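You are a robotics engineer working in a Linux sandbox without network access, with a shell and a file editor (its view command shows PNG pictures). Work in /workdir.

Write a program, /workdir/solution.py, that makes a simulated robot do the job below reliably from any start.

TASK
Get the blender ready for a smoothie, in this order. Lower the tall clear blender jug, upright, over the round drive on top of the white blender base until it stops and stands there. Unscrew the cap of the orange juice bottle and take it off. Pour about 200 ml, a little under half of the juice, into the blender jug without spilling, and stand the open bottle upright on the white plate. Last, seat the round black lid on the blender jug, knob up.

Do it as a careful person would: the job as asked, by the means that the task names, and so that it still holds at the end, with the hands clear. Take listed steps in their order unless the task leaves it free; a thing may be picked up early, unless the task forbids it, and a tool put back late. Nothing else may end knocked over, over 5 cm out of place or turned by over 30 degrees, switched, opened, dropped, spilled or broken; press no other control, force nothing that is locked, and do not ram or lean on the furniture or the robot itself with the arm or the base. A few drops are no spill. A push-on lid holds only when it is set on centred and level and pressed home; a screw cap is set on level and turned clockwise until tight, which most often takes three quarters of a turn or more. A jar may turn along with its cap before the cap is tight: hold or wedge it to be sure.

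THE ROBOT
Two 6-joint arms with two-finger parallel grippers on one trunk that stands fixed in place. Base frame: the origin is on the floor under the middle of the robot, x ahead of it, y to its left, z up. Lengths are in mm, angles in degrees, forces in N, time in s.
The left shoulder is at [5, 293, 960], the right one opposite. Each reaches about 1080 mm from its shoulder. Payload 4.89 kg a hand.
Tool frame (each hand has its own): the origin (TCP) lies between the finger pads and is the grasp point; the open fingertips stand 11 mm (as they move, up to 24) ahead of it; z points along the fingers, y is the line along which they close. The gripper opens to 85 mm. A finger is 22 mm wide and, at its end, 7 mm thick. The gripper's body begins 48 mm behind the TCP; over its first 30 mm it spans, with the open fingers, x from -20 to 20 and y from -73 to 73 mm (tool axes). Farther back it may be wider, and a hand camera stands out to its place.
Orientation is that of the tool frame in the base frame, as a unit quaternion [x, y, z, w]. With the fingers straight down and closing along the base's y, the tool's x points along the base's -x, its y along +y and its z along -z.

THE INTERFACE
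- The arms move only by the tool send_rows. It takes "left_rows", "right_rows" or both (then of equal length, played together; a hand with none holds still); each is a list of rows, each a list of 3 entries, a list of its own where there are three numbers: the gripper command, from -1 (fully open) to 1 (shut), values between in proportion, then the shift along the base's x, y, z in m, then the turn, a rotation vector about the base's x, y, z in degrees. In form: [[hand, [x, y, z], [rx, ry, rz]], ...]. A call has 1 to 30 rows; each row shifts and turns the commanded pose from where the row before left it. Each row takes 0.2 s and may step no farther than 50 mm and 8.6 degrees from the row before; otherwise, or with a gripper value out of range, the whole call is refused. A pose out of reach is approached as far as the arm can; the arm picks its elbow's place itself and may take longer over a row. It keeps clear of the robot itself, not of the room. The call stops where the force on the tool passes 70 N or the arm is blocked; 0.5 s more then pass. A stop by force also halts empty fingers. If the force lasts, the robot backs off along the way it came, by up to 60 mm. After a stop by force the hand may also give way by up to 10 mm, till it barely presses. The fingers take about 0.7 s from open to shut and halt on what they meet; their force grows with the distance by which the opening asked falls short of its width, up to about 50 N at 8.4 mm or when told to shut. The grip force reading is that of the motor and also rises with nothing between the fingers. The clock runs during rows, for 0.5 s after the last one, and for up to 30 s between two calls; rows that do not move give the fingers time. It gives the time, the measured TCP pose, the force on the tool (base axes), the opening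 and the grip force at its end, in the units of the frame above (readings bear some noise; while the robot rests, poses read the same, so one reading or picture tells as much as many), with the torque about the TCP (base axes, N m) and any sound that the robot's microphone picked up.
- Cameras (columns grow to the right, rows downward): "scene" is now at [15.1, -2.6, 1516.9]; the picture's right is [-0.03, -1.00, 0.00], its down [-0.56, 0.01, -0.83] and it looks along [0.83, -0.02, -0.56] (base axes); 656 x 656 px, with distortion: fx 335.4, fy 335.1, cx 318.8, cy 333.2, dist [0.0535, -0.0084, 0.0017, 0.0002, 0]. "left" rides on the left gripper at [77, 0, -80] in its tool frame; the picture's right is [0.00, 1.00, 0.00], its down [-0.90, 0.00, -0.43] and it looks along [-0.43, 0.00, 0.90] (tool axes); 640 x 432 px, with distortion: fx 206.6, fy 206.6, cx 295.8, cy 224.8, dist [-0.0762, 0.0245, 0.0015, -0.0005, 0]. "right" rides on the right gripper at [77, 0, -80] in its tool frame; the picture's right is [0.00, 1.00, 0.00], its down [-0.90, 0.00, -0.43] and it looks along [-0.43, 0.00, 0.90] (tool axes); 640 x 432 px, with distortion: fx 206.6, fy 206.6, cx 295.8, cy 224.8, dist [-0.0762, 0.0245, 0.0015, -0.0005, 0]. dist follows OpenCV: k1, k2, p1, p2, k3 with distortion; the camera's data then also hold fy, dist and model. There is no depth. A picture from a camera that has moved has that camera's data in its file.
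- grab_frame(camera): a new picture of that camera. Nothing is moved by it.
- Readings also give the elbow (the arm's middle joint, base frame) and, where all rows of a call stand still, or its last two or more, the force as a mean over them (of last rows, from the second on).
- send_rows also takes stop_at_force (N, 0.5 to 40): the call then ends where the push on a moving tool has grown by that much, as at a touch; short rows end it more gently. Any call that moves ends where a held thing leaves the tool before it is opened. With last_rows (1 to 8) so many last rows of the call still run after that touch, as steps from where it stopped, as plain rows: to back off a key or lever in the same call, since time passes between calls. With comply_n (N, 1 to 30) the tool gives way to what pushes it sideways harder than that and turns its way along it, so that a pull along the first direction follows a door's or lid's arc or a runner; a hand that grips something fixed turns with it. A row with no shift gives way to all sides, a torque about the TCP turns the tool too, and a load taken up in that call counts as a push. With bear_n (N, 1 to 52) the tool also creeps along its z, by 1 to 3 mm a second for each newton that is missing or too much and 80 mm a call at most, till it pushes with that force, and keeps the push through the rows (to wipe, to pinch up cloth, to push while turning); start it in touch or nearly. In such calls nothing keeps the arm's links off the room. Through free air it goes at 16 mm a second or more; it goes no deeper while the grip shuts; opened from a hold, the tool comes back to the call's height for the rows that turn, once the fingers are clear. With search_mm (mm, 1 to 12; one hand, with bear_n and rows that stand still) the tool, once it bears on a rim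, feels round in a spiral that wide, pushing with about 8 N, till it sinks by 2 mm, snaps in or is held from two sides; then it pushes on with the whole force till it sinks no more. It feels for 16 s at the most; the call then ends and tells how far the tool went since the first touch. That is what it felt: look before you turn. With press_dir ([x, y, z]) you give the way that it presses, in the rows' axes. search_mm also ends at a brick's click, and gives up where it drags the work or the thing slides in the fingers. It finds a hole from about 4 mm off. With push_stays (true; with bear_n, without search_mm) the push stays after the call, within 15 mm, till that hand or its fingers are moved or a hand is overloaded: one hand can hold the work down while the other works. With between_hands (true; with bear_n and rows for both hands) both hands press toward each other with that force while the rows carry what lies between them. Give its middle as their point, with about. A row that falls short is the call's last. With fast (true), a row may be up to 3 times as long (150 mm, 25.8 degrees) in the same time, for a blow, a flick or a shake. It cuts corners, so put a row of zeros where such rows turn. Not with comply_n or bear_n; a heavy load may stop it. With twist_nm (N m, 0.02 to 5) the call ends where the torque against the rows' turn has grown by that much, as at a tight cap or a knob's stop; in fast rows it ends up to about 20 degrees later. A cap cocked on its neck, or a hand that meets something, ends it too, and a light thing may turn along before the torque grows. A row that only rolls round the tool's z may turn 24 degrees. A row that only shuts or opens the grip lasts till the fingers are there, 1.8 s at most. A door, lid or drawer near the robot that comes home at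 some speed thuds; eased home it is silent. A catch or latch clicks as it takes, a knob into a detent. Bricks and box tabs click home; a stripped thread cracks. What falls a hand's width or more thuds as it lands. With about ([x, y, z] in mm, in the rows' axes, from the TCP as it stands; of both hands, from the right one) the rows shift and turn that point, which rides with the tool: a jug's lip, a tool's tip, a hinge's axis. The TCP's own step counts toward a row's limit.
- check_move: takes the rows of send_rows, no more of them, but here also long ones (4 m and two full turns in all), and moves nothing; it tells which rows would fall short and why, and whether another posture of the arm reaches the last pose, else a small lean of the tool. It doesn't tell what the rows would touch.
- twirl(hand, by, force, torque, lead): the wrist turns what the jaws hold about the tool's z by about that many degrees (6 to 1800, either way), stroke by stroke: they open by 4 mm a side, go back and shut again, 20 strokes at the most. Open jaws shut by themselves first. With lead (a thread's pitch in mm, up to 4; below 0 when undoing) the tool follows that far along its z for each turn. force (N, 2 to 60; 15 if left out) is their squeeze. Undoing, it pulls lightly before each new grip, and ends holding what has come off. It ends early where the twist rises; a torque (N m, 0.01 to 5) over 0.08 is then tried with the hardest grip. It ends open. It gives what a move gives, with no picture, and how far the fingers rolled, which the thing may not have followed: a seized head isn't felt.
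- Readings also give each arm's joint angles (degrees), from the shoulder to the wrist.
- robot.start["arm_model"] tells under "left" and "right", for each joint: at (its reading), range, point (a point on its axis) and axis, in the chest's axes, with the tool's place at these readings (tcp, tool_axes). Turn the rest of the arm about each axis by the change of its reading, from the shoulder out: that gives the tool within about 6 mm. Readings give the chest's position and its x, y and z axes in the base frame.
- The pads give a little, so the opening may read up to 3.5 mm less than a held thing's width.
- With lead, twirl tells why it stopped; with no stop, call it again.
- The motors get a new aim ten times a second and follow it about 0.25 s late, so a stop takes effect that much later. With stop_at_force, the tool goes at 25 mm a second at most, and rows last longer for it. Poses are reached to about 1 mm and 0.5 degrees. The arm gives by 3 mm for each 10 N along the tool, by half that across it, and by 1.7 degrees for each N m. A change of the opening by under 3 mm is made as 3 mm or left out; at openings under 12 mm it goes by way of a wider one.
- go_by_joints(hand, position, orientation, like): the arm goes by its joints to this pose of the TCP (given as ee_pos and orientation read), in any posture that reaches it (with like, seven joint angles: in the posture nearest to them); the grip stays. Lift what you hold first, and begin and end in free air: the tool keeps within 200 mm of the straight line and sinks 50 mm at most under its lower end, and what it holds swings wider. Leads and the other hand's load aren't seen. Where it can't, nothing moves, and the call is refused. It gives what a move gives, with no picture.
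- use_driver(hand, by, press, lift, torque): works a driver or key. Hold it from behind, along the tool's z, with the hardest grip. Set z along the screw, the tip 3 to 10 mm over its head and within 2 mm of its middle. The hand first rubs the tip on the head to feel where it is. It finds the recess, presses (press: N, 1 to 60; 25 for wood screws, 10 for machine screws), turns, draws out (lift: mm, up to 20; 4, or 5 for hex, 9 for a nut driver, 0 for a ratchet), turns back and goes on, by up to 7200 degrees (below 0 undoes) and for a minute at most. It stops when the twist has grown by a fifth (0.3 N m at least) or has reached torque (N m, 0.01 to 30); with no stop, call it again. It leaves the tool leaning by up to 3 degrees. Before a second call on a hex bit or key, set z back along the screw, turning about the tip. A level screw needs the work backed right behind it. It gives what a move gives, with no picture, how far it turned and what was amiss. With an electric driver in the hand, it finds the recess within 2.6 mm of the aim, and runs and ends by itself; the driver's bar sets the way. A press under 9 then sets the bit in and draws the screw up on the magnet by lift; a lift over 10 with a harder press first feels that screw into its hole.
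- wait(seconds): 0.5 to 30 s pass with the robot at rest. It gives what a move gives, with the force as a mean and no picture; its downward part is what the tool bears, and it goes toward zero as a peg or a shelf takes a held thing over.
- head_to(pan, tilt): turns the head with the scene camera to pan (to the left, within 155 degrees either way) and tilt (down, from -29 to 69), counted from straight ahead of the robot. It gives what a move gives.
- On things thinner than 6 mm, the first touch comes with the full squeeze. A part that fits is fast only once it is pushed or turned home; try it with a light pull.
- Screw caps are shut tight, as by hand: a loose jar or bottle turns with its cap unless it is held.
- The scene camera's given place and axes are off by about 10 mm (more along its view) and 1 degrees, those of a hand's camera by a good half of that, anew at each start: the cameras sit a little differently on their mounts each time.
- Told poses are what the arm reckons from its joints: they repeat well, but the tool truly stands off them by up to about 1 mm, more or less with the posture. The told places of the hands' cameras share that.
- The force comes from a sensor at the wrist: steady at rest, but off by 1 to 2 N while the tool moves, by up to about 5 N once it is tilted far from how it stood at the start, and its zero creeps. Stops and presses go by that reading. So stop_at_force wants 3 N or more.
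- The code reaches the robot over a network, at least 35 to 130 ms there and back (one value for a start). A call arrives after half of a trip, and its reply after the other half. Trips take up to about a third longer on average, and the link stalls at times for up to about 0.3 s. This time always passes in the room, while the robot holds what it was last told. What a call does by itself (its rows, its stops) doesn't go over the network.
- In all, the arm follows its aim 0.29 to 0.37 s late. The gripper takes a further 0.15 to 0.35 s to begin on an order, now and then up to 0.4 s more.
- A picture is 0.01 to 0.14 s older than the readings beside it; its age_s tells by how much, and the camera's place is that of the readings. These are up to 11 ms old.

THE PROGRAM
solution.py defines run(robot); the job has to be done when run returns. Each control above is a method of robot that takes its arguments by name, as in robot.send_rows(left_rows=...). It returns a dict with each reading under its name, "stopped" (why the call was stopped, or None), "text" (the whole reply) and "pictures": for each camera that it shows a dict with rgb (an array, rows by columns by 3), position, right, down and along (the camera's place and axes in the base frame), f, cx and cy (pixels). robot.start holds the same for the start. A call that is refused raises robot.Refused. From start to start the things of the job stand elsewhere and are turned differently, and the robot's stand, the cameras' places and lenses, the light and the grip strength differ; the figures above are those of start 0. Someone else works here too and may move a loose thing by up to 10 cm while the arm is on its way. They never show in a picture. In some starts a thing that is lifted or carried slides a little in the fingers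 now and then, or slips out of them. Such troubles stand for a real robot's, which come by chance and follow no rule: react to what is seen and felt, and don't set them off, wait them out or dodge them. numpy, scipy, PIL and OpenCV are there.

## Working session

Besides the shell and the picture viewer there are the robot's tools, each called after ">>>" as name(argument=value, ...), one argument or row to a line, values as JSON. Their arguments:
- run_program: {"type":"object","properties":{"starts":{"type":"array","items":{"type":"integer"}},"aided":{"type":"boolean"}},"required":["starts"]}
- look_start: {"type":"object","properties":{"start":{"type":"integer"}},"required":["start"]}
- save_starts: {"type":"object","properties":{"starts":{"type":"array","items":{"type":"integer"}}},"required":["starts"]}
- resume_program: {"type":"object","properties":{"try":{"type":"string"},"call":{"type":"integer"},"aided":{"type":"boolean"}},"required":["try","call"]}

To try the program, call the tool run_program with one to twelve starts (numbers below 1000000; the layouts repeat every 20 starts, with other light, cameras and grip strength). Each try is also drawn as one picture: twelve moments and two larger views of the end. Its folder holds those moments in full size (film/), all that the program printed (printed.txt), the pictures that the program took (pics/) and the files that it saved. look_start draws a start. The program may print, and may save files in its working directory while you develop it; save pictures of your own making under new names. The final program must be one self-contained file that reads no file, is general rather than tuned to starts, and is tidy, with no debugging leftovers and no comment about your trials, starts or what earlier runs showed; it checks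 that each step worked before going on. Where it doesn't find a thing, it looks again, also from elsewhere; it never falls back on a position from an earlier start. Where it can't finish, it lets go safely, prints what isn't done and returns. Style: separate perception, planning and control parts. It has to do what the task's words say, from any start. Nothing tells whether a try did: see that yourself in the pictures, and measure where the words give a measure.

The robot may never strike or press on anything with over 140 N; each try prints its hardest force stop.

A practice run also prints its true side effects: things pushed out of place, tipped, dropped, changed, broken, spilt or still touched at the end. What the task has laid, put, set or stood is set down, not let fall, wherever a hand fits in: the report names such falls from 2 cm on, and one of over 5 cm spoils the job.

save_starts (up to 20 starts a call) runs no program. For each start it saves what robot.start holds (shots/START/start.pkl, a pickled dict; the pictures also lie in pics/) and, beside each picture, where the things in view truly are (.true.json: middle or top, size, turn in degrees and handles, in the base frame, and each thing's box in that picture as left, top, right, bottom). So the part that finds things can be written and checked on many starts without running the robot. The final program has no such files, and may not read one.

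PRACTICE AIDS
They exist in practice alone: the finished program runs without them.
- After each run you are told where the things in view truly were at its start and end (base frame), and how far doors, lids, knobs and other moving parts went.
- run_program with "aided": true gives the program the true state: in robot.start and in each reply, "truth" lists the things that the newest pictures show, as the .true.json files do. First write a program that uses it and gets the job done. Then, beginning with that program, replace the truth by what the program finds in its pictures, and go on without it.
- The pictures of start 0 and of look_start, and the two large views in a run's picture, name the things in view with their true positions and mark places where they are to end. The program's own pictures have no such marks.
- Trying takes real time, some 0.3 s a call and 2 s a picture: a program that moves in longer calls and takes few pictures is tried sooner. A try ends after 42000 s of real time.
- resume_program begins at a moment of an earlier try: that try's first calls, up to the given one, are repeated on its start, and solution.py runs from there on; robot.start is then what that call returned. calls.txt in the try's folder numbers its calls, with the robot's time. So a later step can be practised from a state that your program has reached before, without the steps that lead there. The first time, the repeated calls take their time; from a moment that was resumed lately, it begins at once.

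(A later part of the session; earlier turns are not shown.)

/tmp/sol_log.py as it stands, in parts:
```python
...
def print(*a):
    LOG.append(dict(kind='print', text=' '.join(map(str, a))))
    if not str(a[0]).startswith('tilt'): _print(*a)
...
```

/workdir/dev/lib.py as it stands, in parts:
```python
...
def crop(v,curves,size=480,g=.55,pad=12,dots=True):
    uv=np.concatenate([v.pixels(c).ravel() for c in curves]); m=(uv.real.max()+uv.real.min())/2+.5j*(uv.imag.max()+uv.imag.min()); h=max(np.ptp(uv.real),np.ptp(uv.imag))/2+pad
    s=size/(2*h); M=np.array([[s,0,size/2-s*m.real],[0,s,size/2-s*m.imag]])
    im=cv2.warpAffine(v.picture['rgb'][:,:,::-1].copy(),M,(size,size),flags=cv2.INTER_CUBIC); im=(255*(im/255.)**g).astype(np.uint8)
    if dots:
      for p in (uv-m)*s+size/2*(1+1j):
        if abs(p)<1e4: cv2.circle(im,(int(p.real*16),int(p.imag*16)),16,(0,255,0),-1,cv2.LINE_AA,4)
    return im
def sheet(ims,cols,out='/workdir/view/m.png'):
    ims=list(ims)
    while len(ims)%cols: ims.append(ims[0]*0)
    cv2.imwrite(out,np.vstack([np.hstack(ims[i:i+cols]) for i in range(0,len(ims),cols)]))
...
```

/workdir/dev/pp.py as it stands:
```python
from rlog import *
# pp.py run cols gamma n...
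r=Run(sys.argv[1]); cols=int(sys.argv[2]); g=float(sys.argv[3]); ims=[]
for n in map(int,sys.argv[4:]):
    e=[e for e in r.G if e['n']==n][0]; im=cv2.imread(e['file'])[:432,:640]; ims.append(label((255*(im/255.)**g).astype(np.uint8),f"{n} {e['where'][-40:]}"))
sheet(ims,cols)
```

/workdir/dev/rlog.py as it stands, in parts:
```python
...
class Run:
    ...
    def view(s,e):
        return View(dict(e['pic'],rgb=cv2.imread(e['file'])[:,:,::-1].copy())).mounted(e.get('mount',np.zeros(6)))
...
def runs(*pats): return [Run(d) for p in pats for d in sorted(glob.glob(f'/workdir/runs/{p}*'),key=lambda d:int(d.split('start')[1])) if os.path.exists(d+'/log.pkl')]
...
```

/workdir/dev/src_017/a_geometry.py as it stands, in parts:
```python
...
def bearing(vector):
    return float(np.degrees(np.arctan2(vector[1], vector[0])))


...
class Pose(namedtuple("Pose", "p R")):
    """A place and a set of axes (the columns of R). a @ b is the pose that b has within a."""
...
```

```bash
cd /workdir/dev; python3 rlog.py 021 seat_lid | grep -v ">> tilt" | cut -c1-200
```

```text
== 021_start4
  >> Trying again: the jug is not where it was.
  >> The jug holds about 185 ml of juice.
192 seat_lid/take_lid/find lid 1 0.68 [-2.  -0.5  0.5]
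195 seat_lid/take_lid/find lid 2 0.63 [-2.3 -0.2  0.5]
198 seat_lid/take_lid/confirm/sight close_lid 1 0.47 [-1.7 -0.8  0.5]
202 seat_lid/take_lid/confirm/sight close_lid 1 0.37 [-2.2 -1.5  0.5]
205 seat_lid/take_lid/confirm/sight close_lid 1 0.43 [-2.4 -1.6  0.5]
212   held lid centre err [ 3.  -1.3 -0.1] tilt 21 gap 50.9
214 seat_lid/set_down/touch_down l [868.6, 99.2, 1337.1] [-2.5, -0.7, -0.2] 50.9 stopped in row 20 (left hand): the force on the tool changed by as muc 
215 seat_lid/set_down/touch_down l [867.8, 100.4, 1332.3] [-2.0, 0.7, -0.5] 50.4 stopped in row 9 (left hand): the force on the tool changed by as much 
216 seat_lid/set_down/touch_down l [867.7, 99.3, 1331.8] [-2.2, 0.4, -0.2] 50.4 stopped in row 6 (left hand): the force on the tool changed by as much 
  >> Trying again: the lid came down on the jug's rim.
221   held lid centre err [0.3 0.1 0.6] tilt 14 gap 50.4
223 seat_lid/set_down/touch_down l [860.1, 103.6, 1332.7] [-0.4, -1.3, -0.3] 50.4 stopped in row 22 (left hand): the force on the tool changed by as muc 
224 seat_lid/set_down/touch_down l [859.3, 104.0, 1331.5] [-0.6, -1.9, -0.1] 50.4 stopped in row 6 (left hand): the force on the tool changed by as much 
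  >> Trying again: the lid came down on the jug's rim.
229   held lid centre err [10.3 -3.2  1.1] tilt 13 gap 50.4
231 seat_lid/set_down/touch_down l [850.6, 97.1, 1336.0] [0.2, -1.0, -0.3] 50.4 stopped in row 21 (left hand): the force on the tool changed by as muc 
232 seat_lid/set_down/touch_down l [850.5, 96.9, 1335.7] [-0.3, -2.1, 0.5] 50.4 stopped in row 6 (left hand): the force on the tool changed by as much 
  >> Trying again: the lid came down on the jug's rim.
237   held lid centre err [17.7 -0.9 -0.5] tilt 13 gap 50.4
239 seat_lid/set_down/touch_down l [850.4, 96.9, 1336.1] [0.1, -1.3, -0.4] 50.4 stopped in row 21 (left hand): the force on the tool changed by as muc 
240 seat_lid/set_down/touch_down l [850.3, 96.7, 1335.9] [0.7, -1.8, 0.6] 50.4 stopped in row 5 (left hand): the force on the tool changed by as much 
  >> Trying again: the lid came down on the jug's rim.
245   held lid centre err [17.3  2.9  0. ] tilt 13 gap 50.4
247 seat_lid/set_down/touch_down l [851.9, 87.6, 1333.3] [1.3, -2.4, -0.1] 50.4 stopped in row 23 (left hand): the force on the tool changed by as muc 
248 seat_lid/set_down/touch_down l [852.1, 88.0, 1333.3] [1.2, -2.8, 0.4] 50.4 stopped in row 5 (left hand): the force on the tool changed by as much 
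  >> Trying again: the lid came down on the jug's rim.
253   held lid centre err [16.9  3.2  0. ] tilt 13 gap 50.4
255 seat_lid/set_down/touch_down l [852.3, 88.3, 1334.9] [1.0, -2.5, -0.3] 50.4 stopped in row 21 (left hand): the force on the tool changed by as muc 
256 seat_lid/set_down/touch_down l [852.4, 88.9, 1333.9] [0.6, -1.8, 0.5] 50.4 stopped in row 7 (left hand): the force on the tool changed by as much 
  >> Giving up: the lid came down on the jug's rim. Not done: seat the lid on the jug.
== 021_start5
  >> The jug holds about 205 ml of juice.
184 seat_lid/take_lid/find lid 1 0.70 [-1.9 -2.2  0.5]
187 seat_lid/take_lid/find lid 2 0.59 [-0.7 -2.8  0.5]
190 seat_lid/take_lid/confirm/sight close_lid 1 0.43 [ 0.1 -1.   0.5]
194 seat_lid/take_lid/confirm/sight close_lid 1 0.43 [ 0.2 -0.5  0.5]
197 seat_lid/take_lid/confirm/sight close_lid 1 0.35 [ 0.3 -1.1  0.5]
200 seat_lid/bring/go/move l [562.5, 179.5, 1362.6] [-0.2, -1.9, -0.8] 51.5  thud
204   held lid centre err [ 2.2 -1.   0.5] tilt 11 gap 51.5
206 seat_lid/set_down/touch_down l [729.0, -52.3, 1325.4] [1.8, -3.1, 2.7] 51.5 stopped in row 29 (left hand): the force on the tool changed by as muc 
207 seat_lid/set_down/touch_down l [729.5, -52.1, 1325.4] [1.6, -2.8, 1.5] 51.5 stopped in row 5 (left hand): the force on the tool changed by as much 
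213 seat_lid raised_lid 1 0.80 [ 2.2 -1.3 -2.8]
  >> The blender is ready.
== 021_start7
  >> The jug holds about 218 ml of juice.
192 seat_lid/take_lid/find lid 1 0.73 [-1.4 -0.9  0.5]
195 seat_lid/take_lid/find lid 2 0.64 [-1.1 -0.9  0.5]
198 seat_lid/take_lid/confirm/sight close_lid 1 0.44 [-2.1 -0.6  0.5]
202 seat_lid/take_lid/confirm/sight close_lid 1 0.39 [-3.9 -2.7  0.5]
205 seat_lid/take_lid/confirm/sight close_lid 1 0.41 [-3.6 -3.2  0.5]
208 seat_lid/bring/go/move l [502.3, 337.5, 1359.0] [-2.0, 3.6, -1.4] 50.5  thud
212   held lid centre err [-3.3  0.8  2.3] tilt 11 gap 50.5
214 seat_lid/set_down/touch_down l [814.4, 52.6, 1324.5] [-2.4, 3.9, 1.0] 50.5 stopped in row 28 (left hand): the force on the tool changed by as muc 
215 seat_lid/set_down/touch_down l [814.7, 52.7, 1324.5] [-2.4, 3.8, 0.3] 50.5 stopped in row 6 (left hand): the force on the tool changed by as much 
221 seat_lid raised_lid 1 0.73 [ 2.5 -0.5 -1.3]
  >> The blender is ready.
== 021_start8
  >> The jug holds about 208 ml of juice.
183 seat_lid/take_lid/find lid 1 0.70 [-0.8 -1.1  0.5]
186 seat_lid/take_lid/find lid 2 0.67 [-0.2 -1.1  0.5]
189 seat_lid/take_lid/confirm/sight close_lid 1 0.41 [ 0.2 -0.4  0.5]
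193 seat_lid/take_lid/confirm/sight close_lid 1 0.40 [ 0.2 -0.9  0.5]
196 seat_lid/take_lid/confirm/sight close_lid 1 0.38 [ 0.1 -0.6  0.5]
199 seat_lid/bring/go/move l [507.6, 145.5, 1362.3] [0.5, -0.6, -1.9] 51.5  thud
203   held lid centre err [ 6.  -4.3 -1.7] tilt 28 gap 51.5
205 seat_lid/set_down/touch_down l [706.5, -65.7, 1338.9] [1.6, -1.2, -2.6] 51.5 stopped in row 17 (left hand): the force on the tool changed by as muc 
206 seat_lid/set_down/touch_down l [706.7, -64.7, 1335.1] [2.3, 0.5, -0.8] 51.5 stopped in row 7 (left hand): the force on the tool changed by as much 
207 seat_lid/set_down/touch_down l [706.1, -64.8, 1334.4] [2.4, 0.7, -1.1] 51.5 stopped in row 6 (left hand): the force on the tool changed by as much 
  >> Trying again: the lid came down on the jug's rim.
212   held lid centre err [ 9.3 -2.4  6. ] tilt 14 gap 51.5
214 seat_lid/set_down/touch_down l [700.9, -68.5, 1334.6] [2.7, -1.0, -0.6] 51.5 stopped in row 24 (left hand): the force on the tool changed by as muc 
215 seat_lid/set_down/touch_down l [700.7, -68.2, 1333.8] [2.7, -0.5, -2.1] 51.5 stopped in row 6 (left hand): the force on the tool changed by as much 
  >> Trying again: the lid came down on the jug's rim.
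220   held lid centre err [ 8.5 -4.3 -2. ] tilt 7 gap 51.5
222 seat_lid/set_down/touch_down l [704.6, -63.0, 1330.4] [3.7, -2.4, -0.1] 51.5 stopped in row 30 (left hand): the force on the tool changed by as muc 
223 seat_lid/set_down/touch_down l [704.5, -63.1, 1330.2] [4.1, -2.7, -1.2] 51.5 stopped in row 6 (left hand): the force on the tool changed by as much 
229 seat_lid raised_lid 1 0.55 [12.6 -9.  -9.9]
  >> Trying again: the lid does not sit level in the jug.
233 seat_lid/take_lid/find lid 1 0.21 [-198.1  387.5 -349.5]
236 seat_lid/take_lid/find lid 1 0.25 [-206.6  430.4 -349.5]
239 seat_lid/take_lid/find lid 1 0.30 [-254.   425.7 -349.5]
242 seat_lid/take_lid/find lid 1 0.26 [-222.7  570.2 -349.5]
245 seat_lid/take_lid/find lid 1 0.25 [ -74.7  247.7 -349.5]
248 seat_lid/take_lid/find lid 1 0.26 [-206.3  421.7 -349.5]
  >> Trying again: the lid is not to be found.
251 seat_lid/take_lid/find lid 1 0.21 [ -99.6  340.1 -349.5]
254 seat_lid/take_lid/find lid 1 0.26 [-258.9  379.  -349.5]
257 seat_lid/take_lid/find lid 1 0.27 [-254.5  427.1 -349.5]
260 seat_lid/take_lid/find lid 1 0.22 [-223.5  568.4 -349.5]
263 seat_lid/take_lid/find lid 1 0.26 [ -75.3  248.  -349.5]
266 seat_lid/take_lid/find lid 1 0.30 [-206.   422.3 -349.5]
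  >> Trying again: the lid is not to be found.
269 seat_lid/take_lid/find lid 1 0.23 [-252.2  404.9 -349.5]
272 seat_lid/take_lid/find lid 1 0.24 [-204.5  428.7 -349.5]
275 seat_lid/take_lid/find lid 1 0.25 [-253.3  426.9 -349.5]
278 seat_lid/take_lid/find lid 1 0.27 [-223.3  568.3 -349.5]
281 seat_lid/take_lid/find lid 1 0.23 [ -75.   250.3 -349.5]
284 seat_lid/take_lid/find lid 1 0.28 [-206.7  421.3 -349.5]
  >> Giving up: the lid is not to be found. Not done: seat the lid on the jug.
== 021_start9
  >> Trying again: the bottle is not to be found.
  >> Trying again: the bottle is not to be found.
  >> Trying again: the bottle is not to be found.
  >> Trying again: the bottle is not to be found.
  >> Trying again: the bottle is not to be found.
  >> Giving up: the bottle is not to be found. Not done: find the things; stand the jug on the blender base; take the cap off the bottle; pour 200 ml of ju
== 021_start11
  >> Trying again: the bottle is not to be found.
  >> Trying again: the counter is not to be seen.
  >> Trying again: the counter is not to be seen.
  >> Trying again: the counter is not to be seen.
  >> Trying again: the counter is not to be seen.
  >> Giving up: the counter is not to be seen. Not done: find the things; stand the jug on the blender base; take the cap off the bottle; pour 200 ml of ju
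== 021_start13
  >> Trying again: the jug does not stand centred on the drive.
  >> The jug holds about 201 ml of juice.
234 seat_lid/take_lid/find lid 1 0.71 [-1.2 -0.7  0.5]
237 seat_lid/take_lid/find lid 2 0.66 [-0.9 -0.4  0.5]
240 seat_lid/take_lid/confirm/sight close_lid 1 0.41 [-0.4  0.2  0.5]
244 seat_lid/take_lid/confirm/sight close_lid 1 0.40 [-1.1  0.1  0.5]
247 seat_lid/take_lid/confirm/sight close_lid 1 0.34 [-1.1 -0.1  0.5]
250 seat_lid/bring/go/move l [559.3, 140.2, 1361.8] [-0.6, 0.5, -2.2] 51.3  thud
254   held lid centre err [ 0.5  0.2 -0.3] tilt 7 gap 51.3
256 seat_lid/set_down/touch_down l [760.1, 9.8, 1325.3] [-0.9, -1.6, 0.0] 50.8 stopped in row 29 (left hand): the force on the tool changed by as muc 
257 seat_lid/set_down/touch_down l [761.1, 9.5, 1325.4] [-0.9, -1.2, -0.4] 50.8 stopped in row 5 (left hand): the force on the tool changed by as much 
263 seat_lid raised_lid 1 0.81 [ 0.9 -0.1 -1.6]
  >> The blender is ready.
== 021_start14
  >> The jug holds about 210 ml of juice.
182 seat_lid/take_lid/find lid 1 0.69 [-1.3  0.6  0.5]
185 seat_lid/take_lid/find lid 2 0.68 [-1.3  0.6  0.5]
188 seat_lid/take_lid/confirm/sight close_lid 1 0.51 [-1.  -0.3  0.5]
192 seat_lid/take_lid/confirm/sight close_lid 1 0.41 [-0.9 -1.2  0.5]
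195 seat_lid/take_lid/confirm/sight close_lid 1 0.40 [-0.8 -2.2  0.5]
198 seat_lid/bring/go/move l [555.8, 186.8, 1361.8] [1.1, -2.9, -0.9] 51.4  thud
202   held lid centre err [ 4.6 -1.5 -1.6] tilt 26 gap 51.4
204 seat_lid/set_down/touch_down l [753.0, -17.7, 1335.9] [0.2, -1.4, 2.4] 51.4 stopped in row 18 (left hand): the force on the tool changed by as muc 
205 seat_lid/set_down/touch_down l [753.2, -17.7, 1335.5] [-0.3, -1.0, 2.0] 51.4 stopped in row 6 (left hand): the force on the tool changed by as much 
  >> Trying again: the lid came down on the jug's rim.
210   held lid centre err [13.8 -1.7  5. ] tilt 24 gap 51.4
212 seat_lid/set_down/touch_down l [744.9, -16.0, 1335.1] [0.6, -2.8, 3.0] 51.4 stopped in row 23 (left hand): the force on the tool changed by as muc 
213 seat_lid/set_down/touch_down l [744.9, -16.0, 1334.2] [0.6, -1.9, 2.7] 51.4 stopped in row 6 (left hand): the force on the tool changed by as much 
  >> Trying again: the lid came down on the jug's rim.
218   held lid centre err [16.8 -3.1 -2.6] tilt 12 gap 51.4
220 seat_lid/set_down/touch_down l [734.9, -13.0, 1336.8] [0.3, -3.1, 3.4] 51.4 stopped in row 25 (left hand): the force on the tool changed by as muc 
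221 seat_lid/set_down/touch_down l [734.9, -13.3, 1336.7] [0.8, -2.4, 3.7] 51.4 stopped in row 6 (left hand): the force on the tool changed by as much 
227 seat_lid raised_lid 1 0.33 [32.2 -5.1 -7.3]
  >> Trying again: the lid does not sit level in the jug.
231 seat_lid/take_lid/find lid 1 0.29 [ -91.1  327.8 -351.5]
234 seat_lid/take_lid/find lid 1 0.22 [-196.6  616.1 -351.5]
237 seat_lid/take_lid/find lid 1 0.23 [ -88.4  602.8 -351.5]
240 seat_lid/take_lid/find lid 1 0.21 [ -80.6  484.2 -351.5]
243 seat_lid/take_lid/find lid 1 0.26 [-180.   250.  -351.5]
246 seat_lid/take_lid/find lid 1 0.25 [-197.   422.  -351.5]
  >> Trying again: the lid is not to be found.
249 seat_lid/take_lid/find lid 1 0.29 [ -91.6  327.9 -351.5]
252 seat_lid/take_lid/find lid 1 0.23 [-196.4  616.7 -351.5]
255 seat_lid/take_lid/find lid 1 0.25 [ -89.   603.1 -351.5]
258 seat_lid/take_lid/find lid 1 0.22 [-192.9  620.7 -351.5]
261 seat_lid/take_lid/find lid 1 0.27 [-180.   250.  -351.5]
264 seat_lid/take_lid/find lid 1 0.24 [-196.   424.3 -351.5]
  >> Trying again: the lid is not to be found.
267 seat_lid/take_lid/find lid 1 0.28 [ -91.8  328.2 -351.5]
270 seat_lid/take_lid/find lid 1 0.25 [-197.6  616.3 -351.5]
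273 seat_lid/take_lid/find lid 1 0.25 [-188.4  440.4 -351.5]
276 seat_lid/take_lid/find lid 1 0.22 [-214.1  572.1 -351.5]
279 seat_lid/take_lid/find lid 1 0.28 [-179.7  250.  -351.5]
282 seat_lid/take_lid/find lid 1 0.26 [ -74.3  193.  -351.5]
  >> Giving up: the lid is not to be found. Not done: seat the lid on the jug.
== 021_start17
  >> The jug holds about 210 ml of juice.
183 seat_lid/take_lid/find lid 1 0.53 [-1.8  0.7  0.5]
186 seat_lid/take_lid/find lid 2 0.55 [-1.5  0.4  0.5]
189 seat_lid/take_lid/confirm/sight close_lid 1 0.52 [-1.  -1.5  0.5]
193 seat_lid/take_lid/confirm/sight close_lid 1 0.37 [-1.3  0.3  0.5]
196 seat_lid/take_lid/confirm/sight close_lid 1 0.38 [-2.  -1.5  0.5]
203   held lid centre err [-0.2  0.4  0.1] tilt 9 gap 51.5
205 seat_lid/set_down/touch_down l [813.8, 96.7, 1324.1] [-1.8, 1.6, 0.9] 51.2 stopped in row 29 (left hand): the force on the tool changed by as muc 
206 seat_lid/set_down/touch_down l [814.3, 96.7, 1324.1] [-1.4, 0.6, 1.3] 51.2 stopped in row 4 (left hand): the force on the tool changed by as much 
212 seat_lid raised_lid 1 0.74 [ 2.4 -0.3 -1.1]
  >> The blender is ready.
== 021_start18
  >> The jug holds about 203 ml of juice.
186 seat_lid/take_lid/find lid 1 0.68 [ 0.5 -1.2  0.5]
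189 seat_lid/take_lid/find lid 2 0.65 [ 1.1 -0.6  0.5]
192 seat_lid/take_lid/confirm/sight close_lid 1 0.43 [ 1.  -0.7  0.5]
196 seat_lid/take_lid/confirm/sight close_lid 1 0.45 [ 1.1 -1.5  0.5]
199 seat_lid/take_lid/confirm/sight close_lid 1 0.38 [ 1.1 -2.1  0.5]
202 seat_lid/bring/go/move l [507.0, 167.6, 1361.6] [-0.4, 1.3, 0.2] 51.9  thud
206   held lid centre err [ 1.8 -1.  -0.1] tilt 8 gap 51.9
208 seat_lid/set_down/touch_down l [717.5, -21.3, 1325.1] [-0.1, 1.2, 2.8] 51.9 stopped in row 29 (left hand): the force on the tool changed by as muc 
209 seat_lid/set_down/touch_down l [716.8, -21.1, 1324.8] [0.0, 0.4, 1.8] 51.9 stopped in row 5 (left hand): the force on the tool changed by as much 
215 seat_lid raised_lid 1 0.80 [ 1.3 -1.9 -2.5]
  >> The blender is ready.
== 021_start23
  >> The jug holds about 201 ml of juice.
182 seat_lid/take_lid/find lid 1 0.58 [-2.2 -0.7  0.5]
185 seat_lid/take_lid/find lid 2 0.58 [-1.9 -0.4  0.5]
188 seat_lid/take_lid/confirm/sight close_lid 1 0.45 [-0.8  1.   0.5]
192 seat_lid/take_lid/confirm/sight close_lid 1 0.38 [-0.8 -1.4  0.5]
195 seat_lid/take_lid/confirm/sight close_lid 1 0.34 [-0.3 -1.   0.5]
198 seat_lid/bring/go/move l [600.6, 183.8, 1361.3] [2.6, 0.7, -0.2] 50.4  thud
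202   held lid centre err [ 0.3 -0.  -0.1] tilt 3 gap 50.4
204 seat_lid/set_down/touch_down l [803.7, -14.8, 1335.8] [2.6, 1.4, 3.0] 50.4 stopped in row 27 (left hand): the force on the tool changed by as muc 
205 seat_lid/set_down/touch_down l [803.8, -14.4, 1335.4] [2.0, 0.7, 2.8] 50.4 stopped in row 6 (left hand): the force on the tool changed by as much 
211 seat_lid raised_lid 1 0.45 [ 21.8 -14.9 -20.6]
  >> Trying again: the lid does not sit level in the jug.
215 seat_lid/take_lid/find lid 1 0.23 [ -99.1  341.3 -350.5]
218 seat_lid/take_lid/find lid 1 0.23 [-202.9  614.7 -350.5]
221 seat_lid/take_lid/find lid 1 0.24 [ -65.2  331.6 -350.5]
224 seat_lid/take_lid/find lid 1 0.24 [ -63.7  401.7 -350.5]
227 seat_lid/take_lid/find lid 1 0.29 [ -29.7  315.  -350.5]
230 seat_lid/take_lid/find lid 1 0.22 [-205.   421.7 -350.5]
  >> Trying again: the lid is not to be found.
233 seat_lid/take_lid/find lid 1 0.27 [ -96.9  327.  -350.5]
236 seat_lid/take_lid/find lid 1 0.28 [ -64.6  337.3 -350.5]
239 seat_lid/take_lid/find lid 1 0.26 [-193.6  442.1 -350.5]
242 seat_lid/take_lid/find lid 1 0.28 [ -82.   478.9 -350.5]
245 seat_lid/take_lid/find lid 1 0.22 [ -29.3  315.7 -350.5]
248 seat_lid/take_lid/find lid 1 0.20 [ -94.3  528.7 -350.5]
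  >> Trying again: the lid is not to be found.
251 seat_lid/take_lid/find lid 1 0.26 [ -93.2  325.4 -350.5]
254 seat_lid/take_lid/find lid 1 0.20 [-244.   328.1 -350.5]
257 seat_lid/take_lid/find lid 1 0.20 [ -67.6  484.5 -350.5]
260 seat_lid/take_lid/find lid 1 0.23 [-219.9  568.7 -350.5]
263 seat_lid/take_lid/find lid 1 0.27 [ -70.   259.  -350.5]
266 seat_lid/take_lid/find lid 1 0.25 [ -63.7  414.7 -350.5]
  >> Trying again: the lid is not to be found.
269 seat_lid/take_lid/find lid 1 0.26 [ -96.2  326.  -350.5]
272 seat_lid/take_lid/find lid 1 0.26 [-201.1  616.4 -350.5]
275 seat_lid/take_lid/find lid 1 0.22 [-193.3  438.4 -350.5]
278 seat_lid/take_lid/find lid 1 0.23 [-219.7  566.  -350.5]
281 seat_lid/take_lid/find lid 1 0.22 [-254.3  206.7 -350.5]
284 seat_lid/take_lid/find lid 1 0.26 [ -64.3  413.3 -350.5]
  >> Trying again: the lid is not to be found.
287 seat_lid/take_lid/find lid 1 0.27 [ -97.2  328.3 -350.5]
290 seat_lid/take_lid/find lid 1 0.24 [-220.9  331.8 -350.5]
293 seat_lid/take_lid/find lid 1 0.20 [ -97.1  600.3 -350.5]
296 seat_lid/take_lid/find lid 1 0.24 [-146.5  616.9 -350.5]
299 seat_lid/take_lid/find lid 1 0.23 [-227.   236.3 -350.5]
302 seat_lid/take_lid/find lid 1 0.28 [ -63.7  412.  -350.5]
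  >> Giving up: the lid is not to be found. Not done: seat the lid on the jug.
== 021_start36
  >> The jug holds about 205 ml of juice.
185 seat_lid/take_lid/find lid 1 0.60 [-0.1  0.8  0.5]
188 seat_lid/take_lid/find lid 2 0.57 [-0.1  0.8  0.5]
191 seat_lid/take_lid/confirm/sight close_lid 1 0.44 [-1.9  0.   0.5]
195 seat_lid/take_lid/confirm/sight close_lid 1 0.43 [-3.2 -0.9  0.5]
198 seat_lid/take_lid/confirm/sight close_lid 1 0.40 [-2.6 -1.2  0.5]
201 seat_lid/bring/go/move l [536.6, 207.6, 1358.0] [-0.8, 0.0, -0.2] 50.3  thud
205   held lid centre err [-1.9  0.3  0.2] tilt 2 gap 50.3
207 seat_lid/set_down/touch_down l [864.4, 94.1, 1322.3] [-2.5, 0.3, 2.1] 50.3 stopped in row 30 (left hand): the force on the tool changed by as muc 
208 seat_lid/set_down/touch_down l [864.4, 94.1, 1322.2] [-2.2, 0.6, 2.9] 50.3 stopped in row 6 (left hand): the force on the tool changed by as much 
214 seat_lid raised_lid 1 0.65 [ 2.   0.  -0.2]
  >> The blender is ready.
```

```bash
cd /workdir/dev; cat > t_l10.py <<'E'
from rlog import *
for r in runs('021'):
    es=[e for e in r.L if e['kind']=='send_rows' and 'seat_lid' in e['where']]
    if not es: continue
    i=[k for k,e in enumerate(es) if 'lift' in e['where']][0]
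    g=[e for e in r.G if 'take_lid' in e['where']][-1]
    raw={t['name']:t for e in r.G if e['n']<=g['n'] for t in e['read'].get('truth') or []}
    print(r.name,'lid',raw['blender lid']['centre'],'press',raw['sandwich press']['centre'],raw['sandwich press'].get('size'),raw['sandwich press'].get('yaw'))
    for e in es[i-1:i+4]:
        R=e['read']; P=Pose(np.array(R['left_ee_pos']),Rotation.from_quat(R['left_orientation']).as_matrix())
        print('   ',e['n'],e['where'][-30:],e['args']['left_rows'],P.p,'yaw',round(bearing(P.R[:,2])),'pitch',round(np.degrees(np.arcsin(-P.R[2,2]))),R['left_force'],R['left_torque'],R.get('heard') or '')
print([k for k in raw]); 
for k in raw:
    if 'press' in k or 'sandw' in k: print(raw[k])
E
python3 t_l10.py; ls ../runs/021_start8 ../runs/021_start8/film
```

```text
021_start4 lid [542.0, 421.0, 949.0] press [806.0, 370.0, 964.0] [300.0, 263.0, 67.0] -90.0
    206 eat_lid/take_lid/close_on/grip 3 [528.7 412.4 980.1] yaw 35 pitch 34 [0.4, -2.0, -0.5] [0.19, 0.0, 0.27] 
    207 t_lid/take_lid/lift/shift/move 8 [ 528.8  412.6 1014.3] yaw 35 pitch 34 [0.2, -2.1, -2.3] [0.22, -0.1, 0.27] 
    208 seat_lid/bring/go/move 18 [ 585.   255.6 1360.1] yaw 11 pitch 34 [0.0, -0.6, -2.4] [0.06, -0.14, 0.15] 
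    209 seat_lid/bring/go/move 16 [ 869.    97.9 1360.4] yaw -15 pitch 34 [-1.3, 0.7, -1.9] [-0.08, -0.16, 0.04] 
    210 seat_lid/set_down/move 1 [ 869.4   99.2 1359.5] yaw -15 pitch 34 [-1.0, -0.4, -2.6] [-0.03, -0.24, 0.18] 
021_start5 lid [567.0, 414.0, 949.0] press [806.0, 370.0, 964.0] [300.0, 263.0, 67.0] -90.0
    198 eat_lid/take_lid/close_on/grip 3 [564.5 409.5 982.6] yaw 50 pitch 55 [-1.9, -1.0, 0.0] [0.14, -0.24, -0.16] 
    199 t_lid/take_lid/lift/shift/move 8 [ 564.5  409.7 1017.3] yaw 50 pitch 55 [-1.7, -0.7, -1.5] [0.15, -0.24, -0.16] 
    200 seat_lid/bring/go/move 19 [ 562.5  179.5 1362.6] yaw 9 pitch 55 [-0.2, -1.9, -0.8] [0.22, -0.04, 0.11] thud
    201 seat_lid/bring/go/move 14 [ 729.1  -52.2 1362. ] yaw -30 pitch 55 [1.7, -3.2, -0.4] [0.36, 0.19, 0.19] 
    202 seat_lid/set_down/move 1 [ 730.1  -51.5 1362.1] yaw -30 pitch 55 [1.7, -3.1, 0.0] [0.36, 0.21, 0.17] 
021_start7 lid [516.0, 347.0, 949.0] press [756.0, 320.0, 964.0] [300.0, 263.0, 67.0] -90.0
    206 eat_lid/take_lid/close_on/grip 3 [501.9 337.3 980. ] yaw 35 pitch 34 [-2.1, 3.5, 0.7] [-0.14, -0.13, -0.44] 
    207 t_lid/take_lid/lift/shift/move 8 [ 502.2  337.4 1014.5] yaw 35 pitch 34 [-2.0, 3.6, -1.5] [-0.16, -0.16, -0.51] 
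    208 seat_lid/bring/go/move 17 [ 502.3  337.5 1359. ] yaw 35 pitch 34 [-2.0, 3.6, -1.4] [-0.17, -0.16, -0.5] thud
    209 seat_lid/bring/go/move 20 [ 814.6   50.9 1359.1] yaw -15 pitch 34 [-1.5, 3.5, -0.9] [-0.26, -0.14, -0.35] 
    210 seat_lid/set_down/move 1 [ 816.    51.9 1359.8] yaw -14 pitch 34 [-1.3, 3.3, -1.1] [-0.24, -0.15, -0.33] 
021_start8 lid [715.0, -69.0, 1299.0] press [757.0, 319.0, 964.0] [300.0, 263.0, 67.0] -89.0
    197 eat_lid/take_lid/close_on/grip 3 [502.1 359.8 982.7] yaw 50 pitch 55 [-1.0, 0.4, -0.1] [0.01, -0.13, -0.02] 
    198 t_lid/take_lid/lift/shift/move 8 [ 502.4  359.9 1017.2] yaw 50 pitch 55 [-0.5, -0.8, -1.7] [0.17, -0.08, 0.03] 
    199 seat_lid/bring/go/move 19 [ 507.6  145.5 1362.3] yaw 10 pitch 55 [0.5, -0.6, -1.9] [0.09, 0.01, 0.04] thud
    200 seat_lid/bring/go/move 15 [ 715.1  -68.3 1362.3] yaw -30 pitch 55 [1.0, -0.8, -1.9] [0.03, 0.07, 0.01] 
    201 seat_lid/set_down/move 1 [ 714.9  -69.1 1362.6] yaw -30 pitch 55 [0.9, -1.6, -2.5] [0.1, 0.02, 0.06] 
021_start13 lid [560.0, 275.0, 949.0] press [806.0, 320.0, 964.0] [300.0, 263.0, 67.0] -90.0
    248 eat_lid/take_lid/close_on/grip 3 [556.2 272.1 982.5] yaw 50 pitch 55 [-0.3, 0.8, -0.2] [-0.02, -0.05, -0.03] 
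    249 t_lid/take_lid/lift/shift/move 8 [ 556.3  272.4 1017.3] yaw 50 pitch 55 [0.1, 0.6, -2.0] [-0.01, -0.06, -0.05] 
    250 seat_lid/bring/go/move 18 [ 559.3  140.2 1361.8] yaw 18 pitch 55 [-0.6, 0.5, -2.2] [-0.04, -0.19, -0.07] thud
    251 seat_lid/bring/go/move 12 [ 761.9    9.2 1362.1] yaw -16 pitch 55 [-1.0, -1.4, -2.2] [0.15, -0.23, 0.14] 
    252 seat_lid/set_down/move 1 [ 761.9    9.2 1361.6] yaw -15 pitch 55 [-1.1, -0.8, -2.3] [0.07, -0.26, 0.1] 
021_start14 lid [755.0, -18.0, 1301.0] press [806.0, 370.0, 964.0] [300.0, 263.0, 67.0] -90.0
    196 eat_lid/take_lid/close_on/grip 3 [550.8 394.6 982.2] yaw 50 pitch 47 [2.0, -2.8, 0.0] [0.36, 0.2, 0.34] 
    197 t_lid/take_lid/lift/shift/move 8 [ 551.   394.4 1017.3] yaw 50 pitch 47 [2.0, -3.0, -1.5] [0.41, 0.19, 0.33] 
    198 seat_lid/bring/go/move 19 [ 555.8  186.8 1361.8] yaw 17 pitch 47 [1.1, -2.9, -0.9] [0.35, 0.12, 0.3] thud
    199 seat_lid/bring/go/move 14 [ 763.9  -18.9 1361.5] yaw -15 pitch 47 [-0.5, -2.7, -0.2] [0.32, 0.01, 0.28] 
    200 seat_lid/set_down/move 1 [ 764.1  -19.7 1361.9] yaw -15 pitch 47 [-1.0, -2.7, 0.0] [0.35, 0.0, 0.29] 
021_start17 lid [535.0, 346.0, 949.0] press [806.0, 370.0, 964.0] [300.0, 263.0, 67.0] -90.0
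    197 eat_lid/take_lid/close_on/grip 3 [526.8 337.9 981.3] yaw 49 pitch 40 [-3.2, 1.1, 1.5] [-0.2, -0.14, -0.36] 
    198 t_lid/take_lid/lift/shift/move 8 [ 526.5  338.1 1016. ] yaw 50 pitch 40 [-2.7, 0.8, 0.0] [-0.15, -0.14, -0.31] 
    199 seat_lid/bring/go/move 18 [ 584.3  217.5 1360.6] yaw 17 pitch 40 [-3.2, 1.0, -0.8] [-0.07, -0.24, -0.19] 
    200 seat_lid/bring/go/move 13 [ 815.1   95.7 1360.3] yaw -15 pitch 40 [-2.3, 0.6, -0.8] [-0.02, -0.2, 0.05] 
    201 seat_lid/set_down/move 1 [ 815.4   96.7 1361. ] yaw -16 pitch 40 [-2.4, 0.5, -1.5] [-0.03, -0.28, 0.06] 
021_start18 lid [507.0, 362.0, 949.0] press [756.0, 370.0, 964.0] [300.0, 263.0, 67.0] -90.0
    200 eat_lid/take_lid/close_on/grip 3 [505.3 357.5 982.3] yaw 50 pitch 55 [-0.5, 0.8, 2.2] [-0.13, 0.04, 0.01] 
    201 t_lid/take_lid/lift/shift/move 8 [ 505.3  357.5 1016.5] yaw 50 pitch 55 [-0.5, 0.9, 0.3] [-0.14, -0.03, -0.04] 
    202 seat_lid/bring/go/move 19 [ 507.   167.6 1361.6] yaw 17 pitch 55 [-0.4, 1.3, 0.2] [-0.18, 0.0, -0.09] thud
    203 seat_lid/bring/go/move 14 [ 718.2  -22.2 1362.3] yaw -15 pitch 55 [-0.6, 1.6, 0.3] [-0.14, -0.01, -0.08] 
    204 seat_lid/set_down/move 1 [ 718.2  -22.3 1361.6] yaw -14 pitch 55 [-0.4, 0.9, 0.3] [-0.08, 0.01, -0.04] 
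021_start23 lid [810.0, -19.0, 1300.0] press [856.0, 370.0, 964.0] [300.0, 263.0, 67.0] -90.0
    196 eat_lid/take_lid/close_on/grip 3 [590.6 383.8 982.1] yaw 50 pitch 47 [1.3, -0.4, 1.2] [0.0, 0.07, 0.11] 
    197 t_lid/take_lid/lift/shift/move 8 [ 590.9  384.1 1017.1] yaw 50 pitch 47 [2.0, -0.7, -0.1] [0.05, 0.2, 0.14] 
    198 seat_lid/bring/go/move 19 [ 600.6  183.8 1361.3] yaw 10 pitch 47 [2.6, 0.7, -0.2] [-0.08, 0.3, -0.08] thud
    199 seat_lid/bring/go/move 14 [ 811.8  -16.9 1361.6] yaw -30 pitch 47 [2.4, 1.9, 0.9] [-0.15, 0.4, -0.35] 
    200 seat_lid/set_down/move 1 [ 811.8  -16.8 1361.4] yaw -30 pitch 47 [2.6, 1.4, 0.8] [-0.08, 0.41, -0.3] 
021_start36 lid [495.0, 328.0, 949.0] press [756.0, 370.0, 964.0] [300.0, 263.0, 67.0] -90.0
    199 eat_lid/take_lid/close_on/grip 3 [481.4 320.2 979.5] yaw 35 pitch 34 [-1.0, 0.2, 0.7] [-0.06, -0.04, -0.08] 
    200 t_lid/take_lid/lift/shift/move 8 [ 481.9  320.2 1014.8] yaw 35 pitch 34 [-0.8, 0.3, -0.1] [-0.09, 0.02, -0.07] 
    201 seat_lid/bring/go/move 17 [ 536.6  207.6 1358. ] yaw 18 pitch 34 [-0.8, 0.0, -0.2] [-0.02, 0.03, -0.03] thud
    202 seat_lid/bring/go/move 17 [ 865.6   95.1 1359.3] yaw 1 pitch 34 [-1.8, 0.3, -0.1] [0.01, -0.05, -0.02] 
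    203 seat_lid/set_down/move 1 [ 864.3   95.7 1359.3] yaw 0 pitch 34 [-1.5, 1.3, 0.2] [-0.07, 0.01, -0.15] 
['blender jug', 'blender', 'orange juice bottle', 'side plate', 'blender lid', 'lid', 'bread bin lid', 'sandwich press switch', 'cereal beaker', 'bread bin', 'sandwich press plate', 'blender drive', 'sandwich press', 'blender speed dial', 'blender cord', 'sandwich press plug', 'sandwich press cord', 'blender plug']
{'name': 'sandwich press switch', 'centre': [619.0, 260.0, 958.0], 'handles': [[617.0, 260.0, 951.0]], 'moves': 'turns', 'axis': [0.0, -1.0, 0.0], 'pivot': [621.0, 260.0, 958.0], 'now': -7.0, 'shut_open': [-7.0, 7.0]}
{'name': 'sandwich press plate', 'centre': [733.0, 370.0, 1023.0], 'handles': [[573.0, 370.0, 1015.0]], 'moves': 'turns', 'axis': [0.0, 1.0, 0.0], 'pivot': [874.0, 370.0, 1001.0], 'now': -0.0, 'shut_open': [0.0, 100.0]}
{'name': 'sandwich press', 'centre': [756.0, 370.0, 964.0], 'size': [300.0, 263.0, 67.0], 'yaw': -90.0, 'tilt': 0, 'foot_top_z': [930.0, 997.0]}
{'name': 'sandwich press plug', 'centre': [1030.0, 250.0, 1060.0], 'size': [36.0, 40.0, 43.0], 'yaw': -90.0, 'tilt': 90, 'foot_top_z': [1040.0, 1080.0]}
{'name': 'sandwich press cord', 'centre': [978.0, 296.0, 952.0], 'corners': [[894.0, 370.0, 950.0], [1015.0, 243.0, 960.0], [1020.0, 252.0, 1024.0], [894.0, 370.0, 950.0]], 'top_z': 1030.0}
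../runs/021_start8:
calls.txt
film
film.png
log.pkl
pics
printed.txt
solution.py

../runs/021_start8/film:
00_0s.png
01_20s.png
02_42s.png
03_67s.png
04_89s.png
05_118s.png
06_145s.png
07_204s.png
08_261s.png
09_332s.png
10_393s.png
11_467s.png
```

```bash
cd /workdir/dev; python3 pp.py 021_start8 2 0.6 182 186 189 196 203 229
```

```text
Traceback (most recent call last):
  File "/workdir/dev/pp.py", line 5, in <module>
    e=[e for e in r.G if e['n']==n][0]; im=cv2.imread(e['file'])[:432,:640]; ims.append(label((255*(im/255.)**g).astype(np.uint8),f"{n} {e['where'][-40:]}"))
      ~~~~~~~~~~~~~~~~~~~~~~~~~~~~~^^^
IndexError: list index out of range
```

View /workdir/view/m.png

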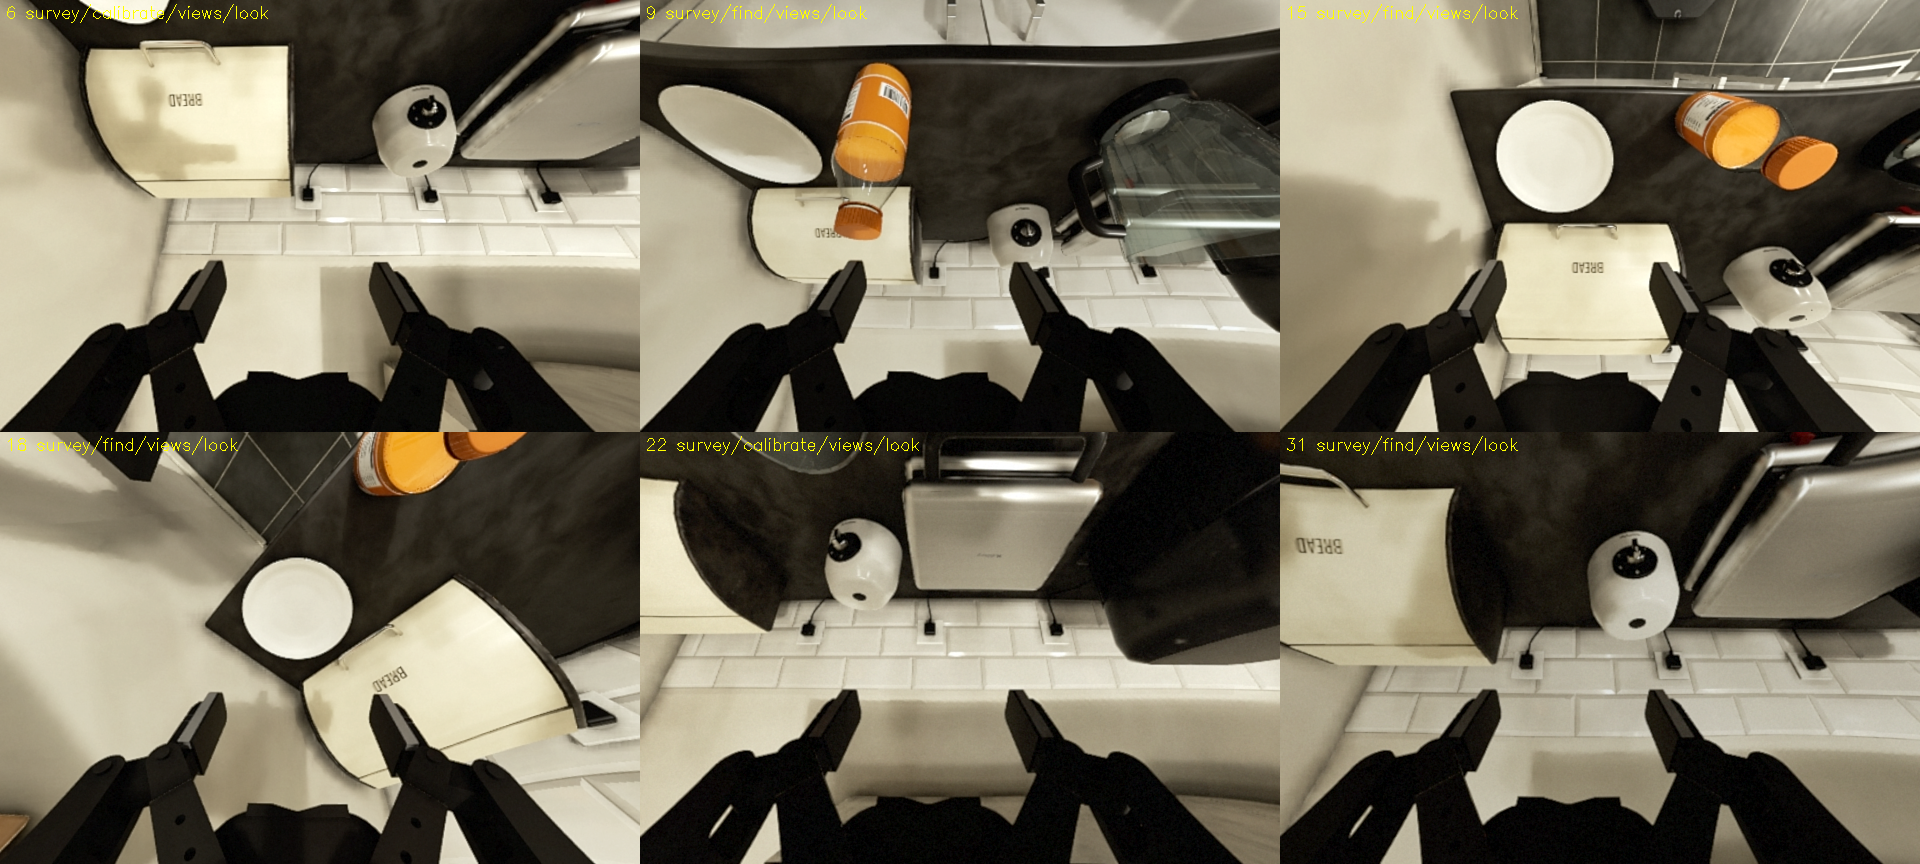

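```bash
cd /workdir/dev; python3 pp.py 021_start8 2 0.6 183 186 189 196 203 229
```

```text
(no output)
```

View /workdir/view/m.png

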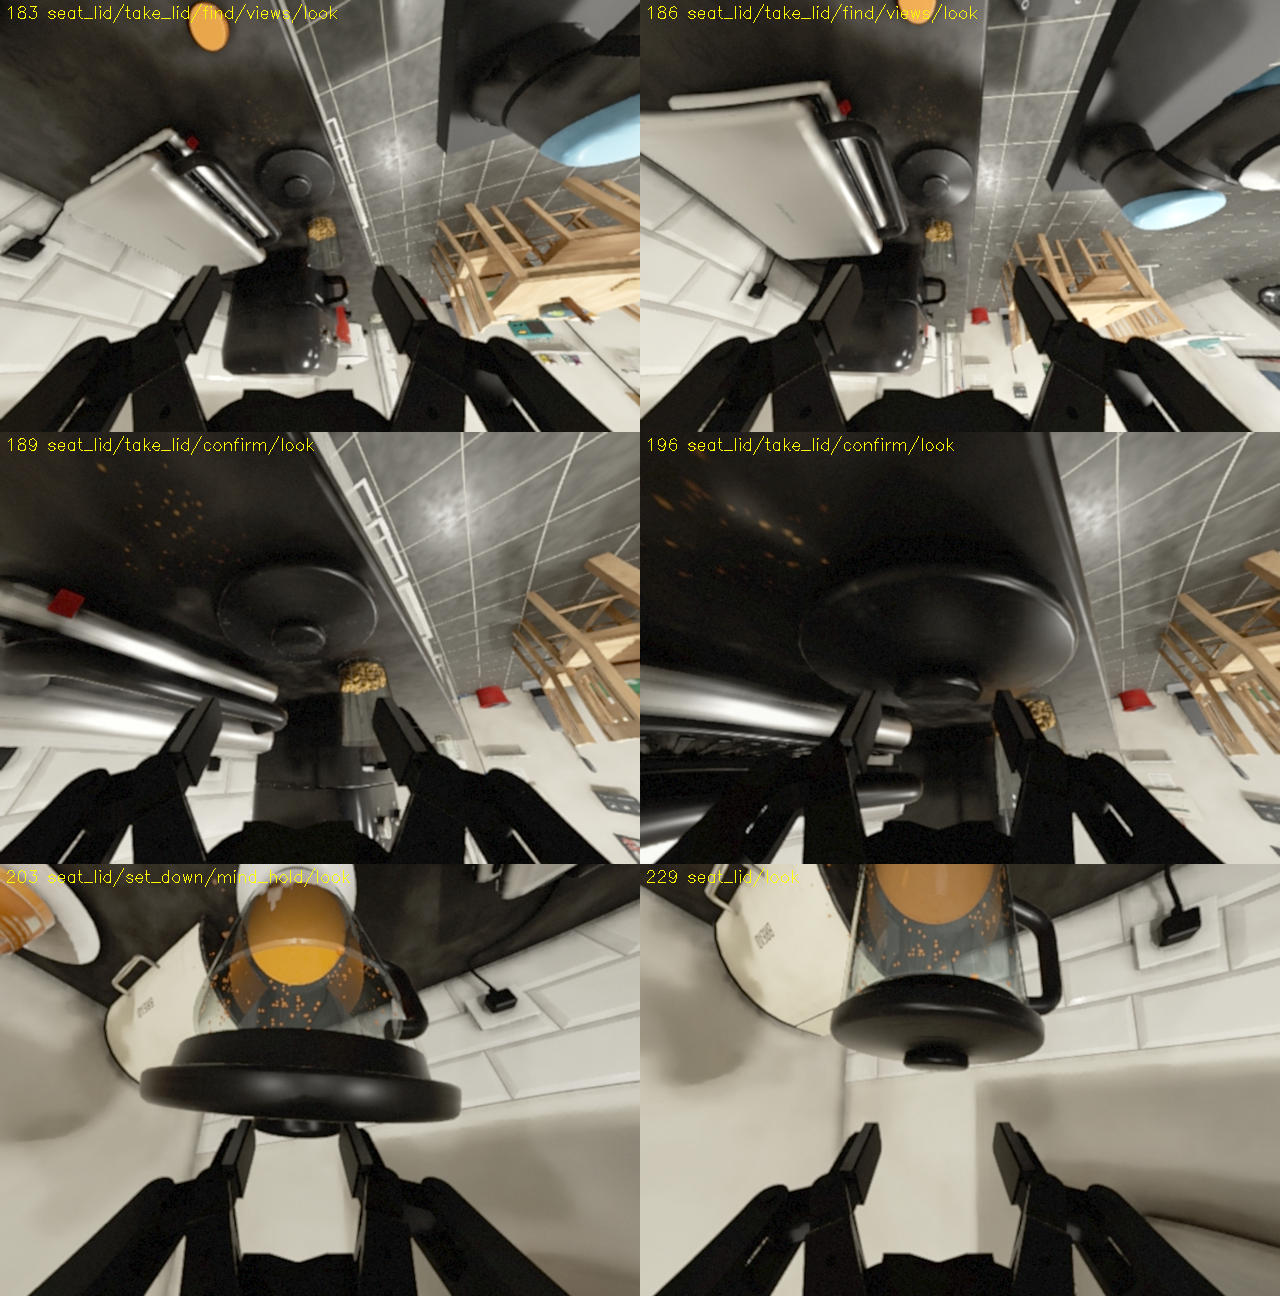

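```bash
cd /workdir/dev; cat > t_l11.py <<'E'
from rlog import *
ims=[]
for name,n in (('021_start8',183),('021_start8',186),('021_start5',184),('021_start5',187),('021_start23',182),('021_start23',185)):
    r=Run(name); e=[e for e in r.G if e['n']==n][0]; v=r.view(e)
    raw={t['name']:t for t in e['read']['truth']}
    h=np.array(raw['sandwich press plate']['handles'][0]); sw=np.array(raw['sandwich press switch']['centre']); print(h-sw+[197,845,958])
    cs=[]
    for w in (105,):
        U=np.array([[50,-w,0],[0,-w,0],[0,w,0],[50,w,0]])+h
        cs+=[np.linspace(U[i],U[i+1],12) for i in range(3)]
    ims.append(crop(v,cs,size=560,pad=30))
sheet(ims,3)
E
python3 t_l11.py
```

```text
[ 151.  955. 1015.]
[ 151.  955. 1015.]
[ 150.  955. 1015.]
[ 150.  955. 1015.]
[ 150.  955. 1015.]
[ 150.  955. 1015.]
```

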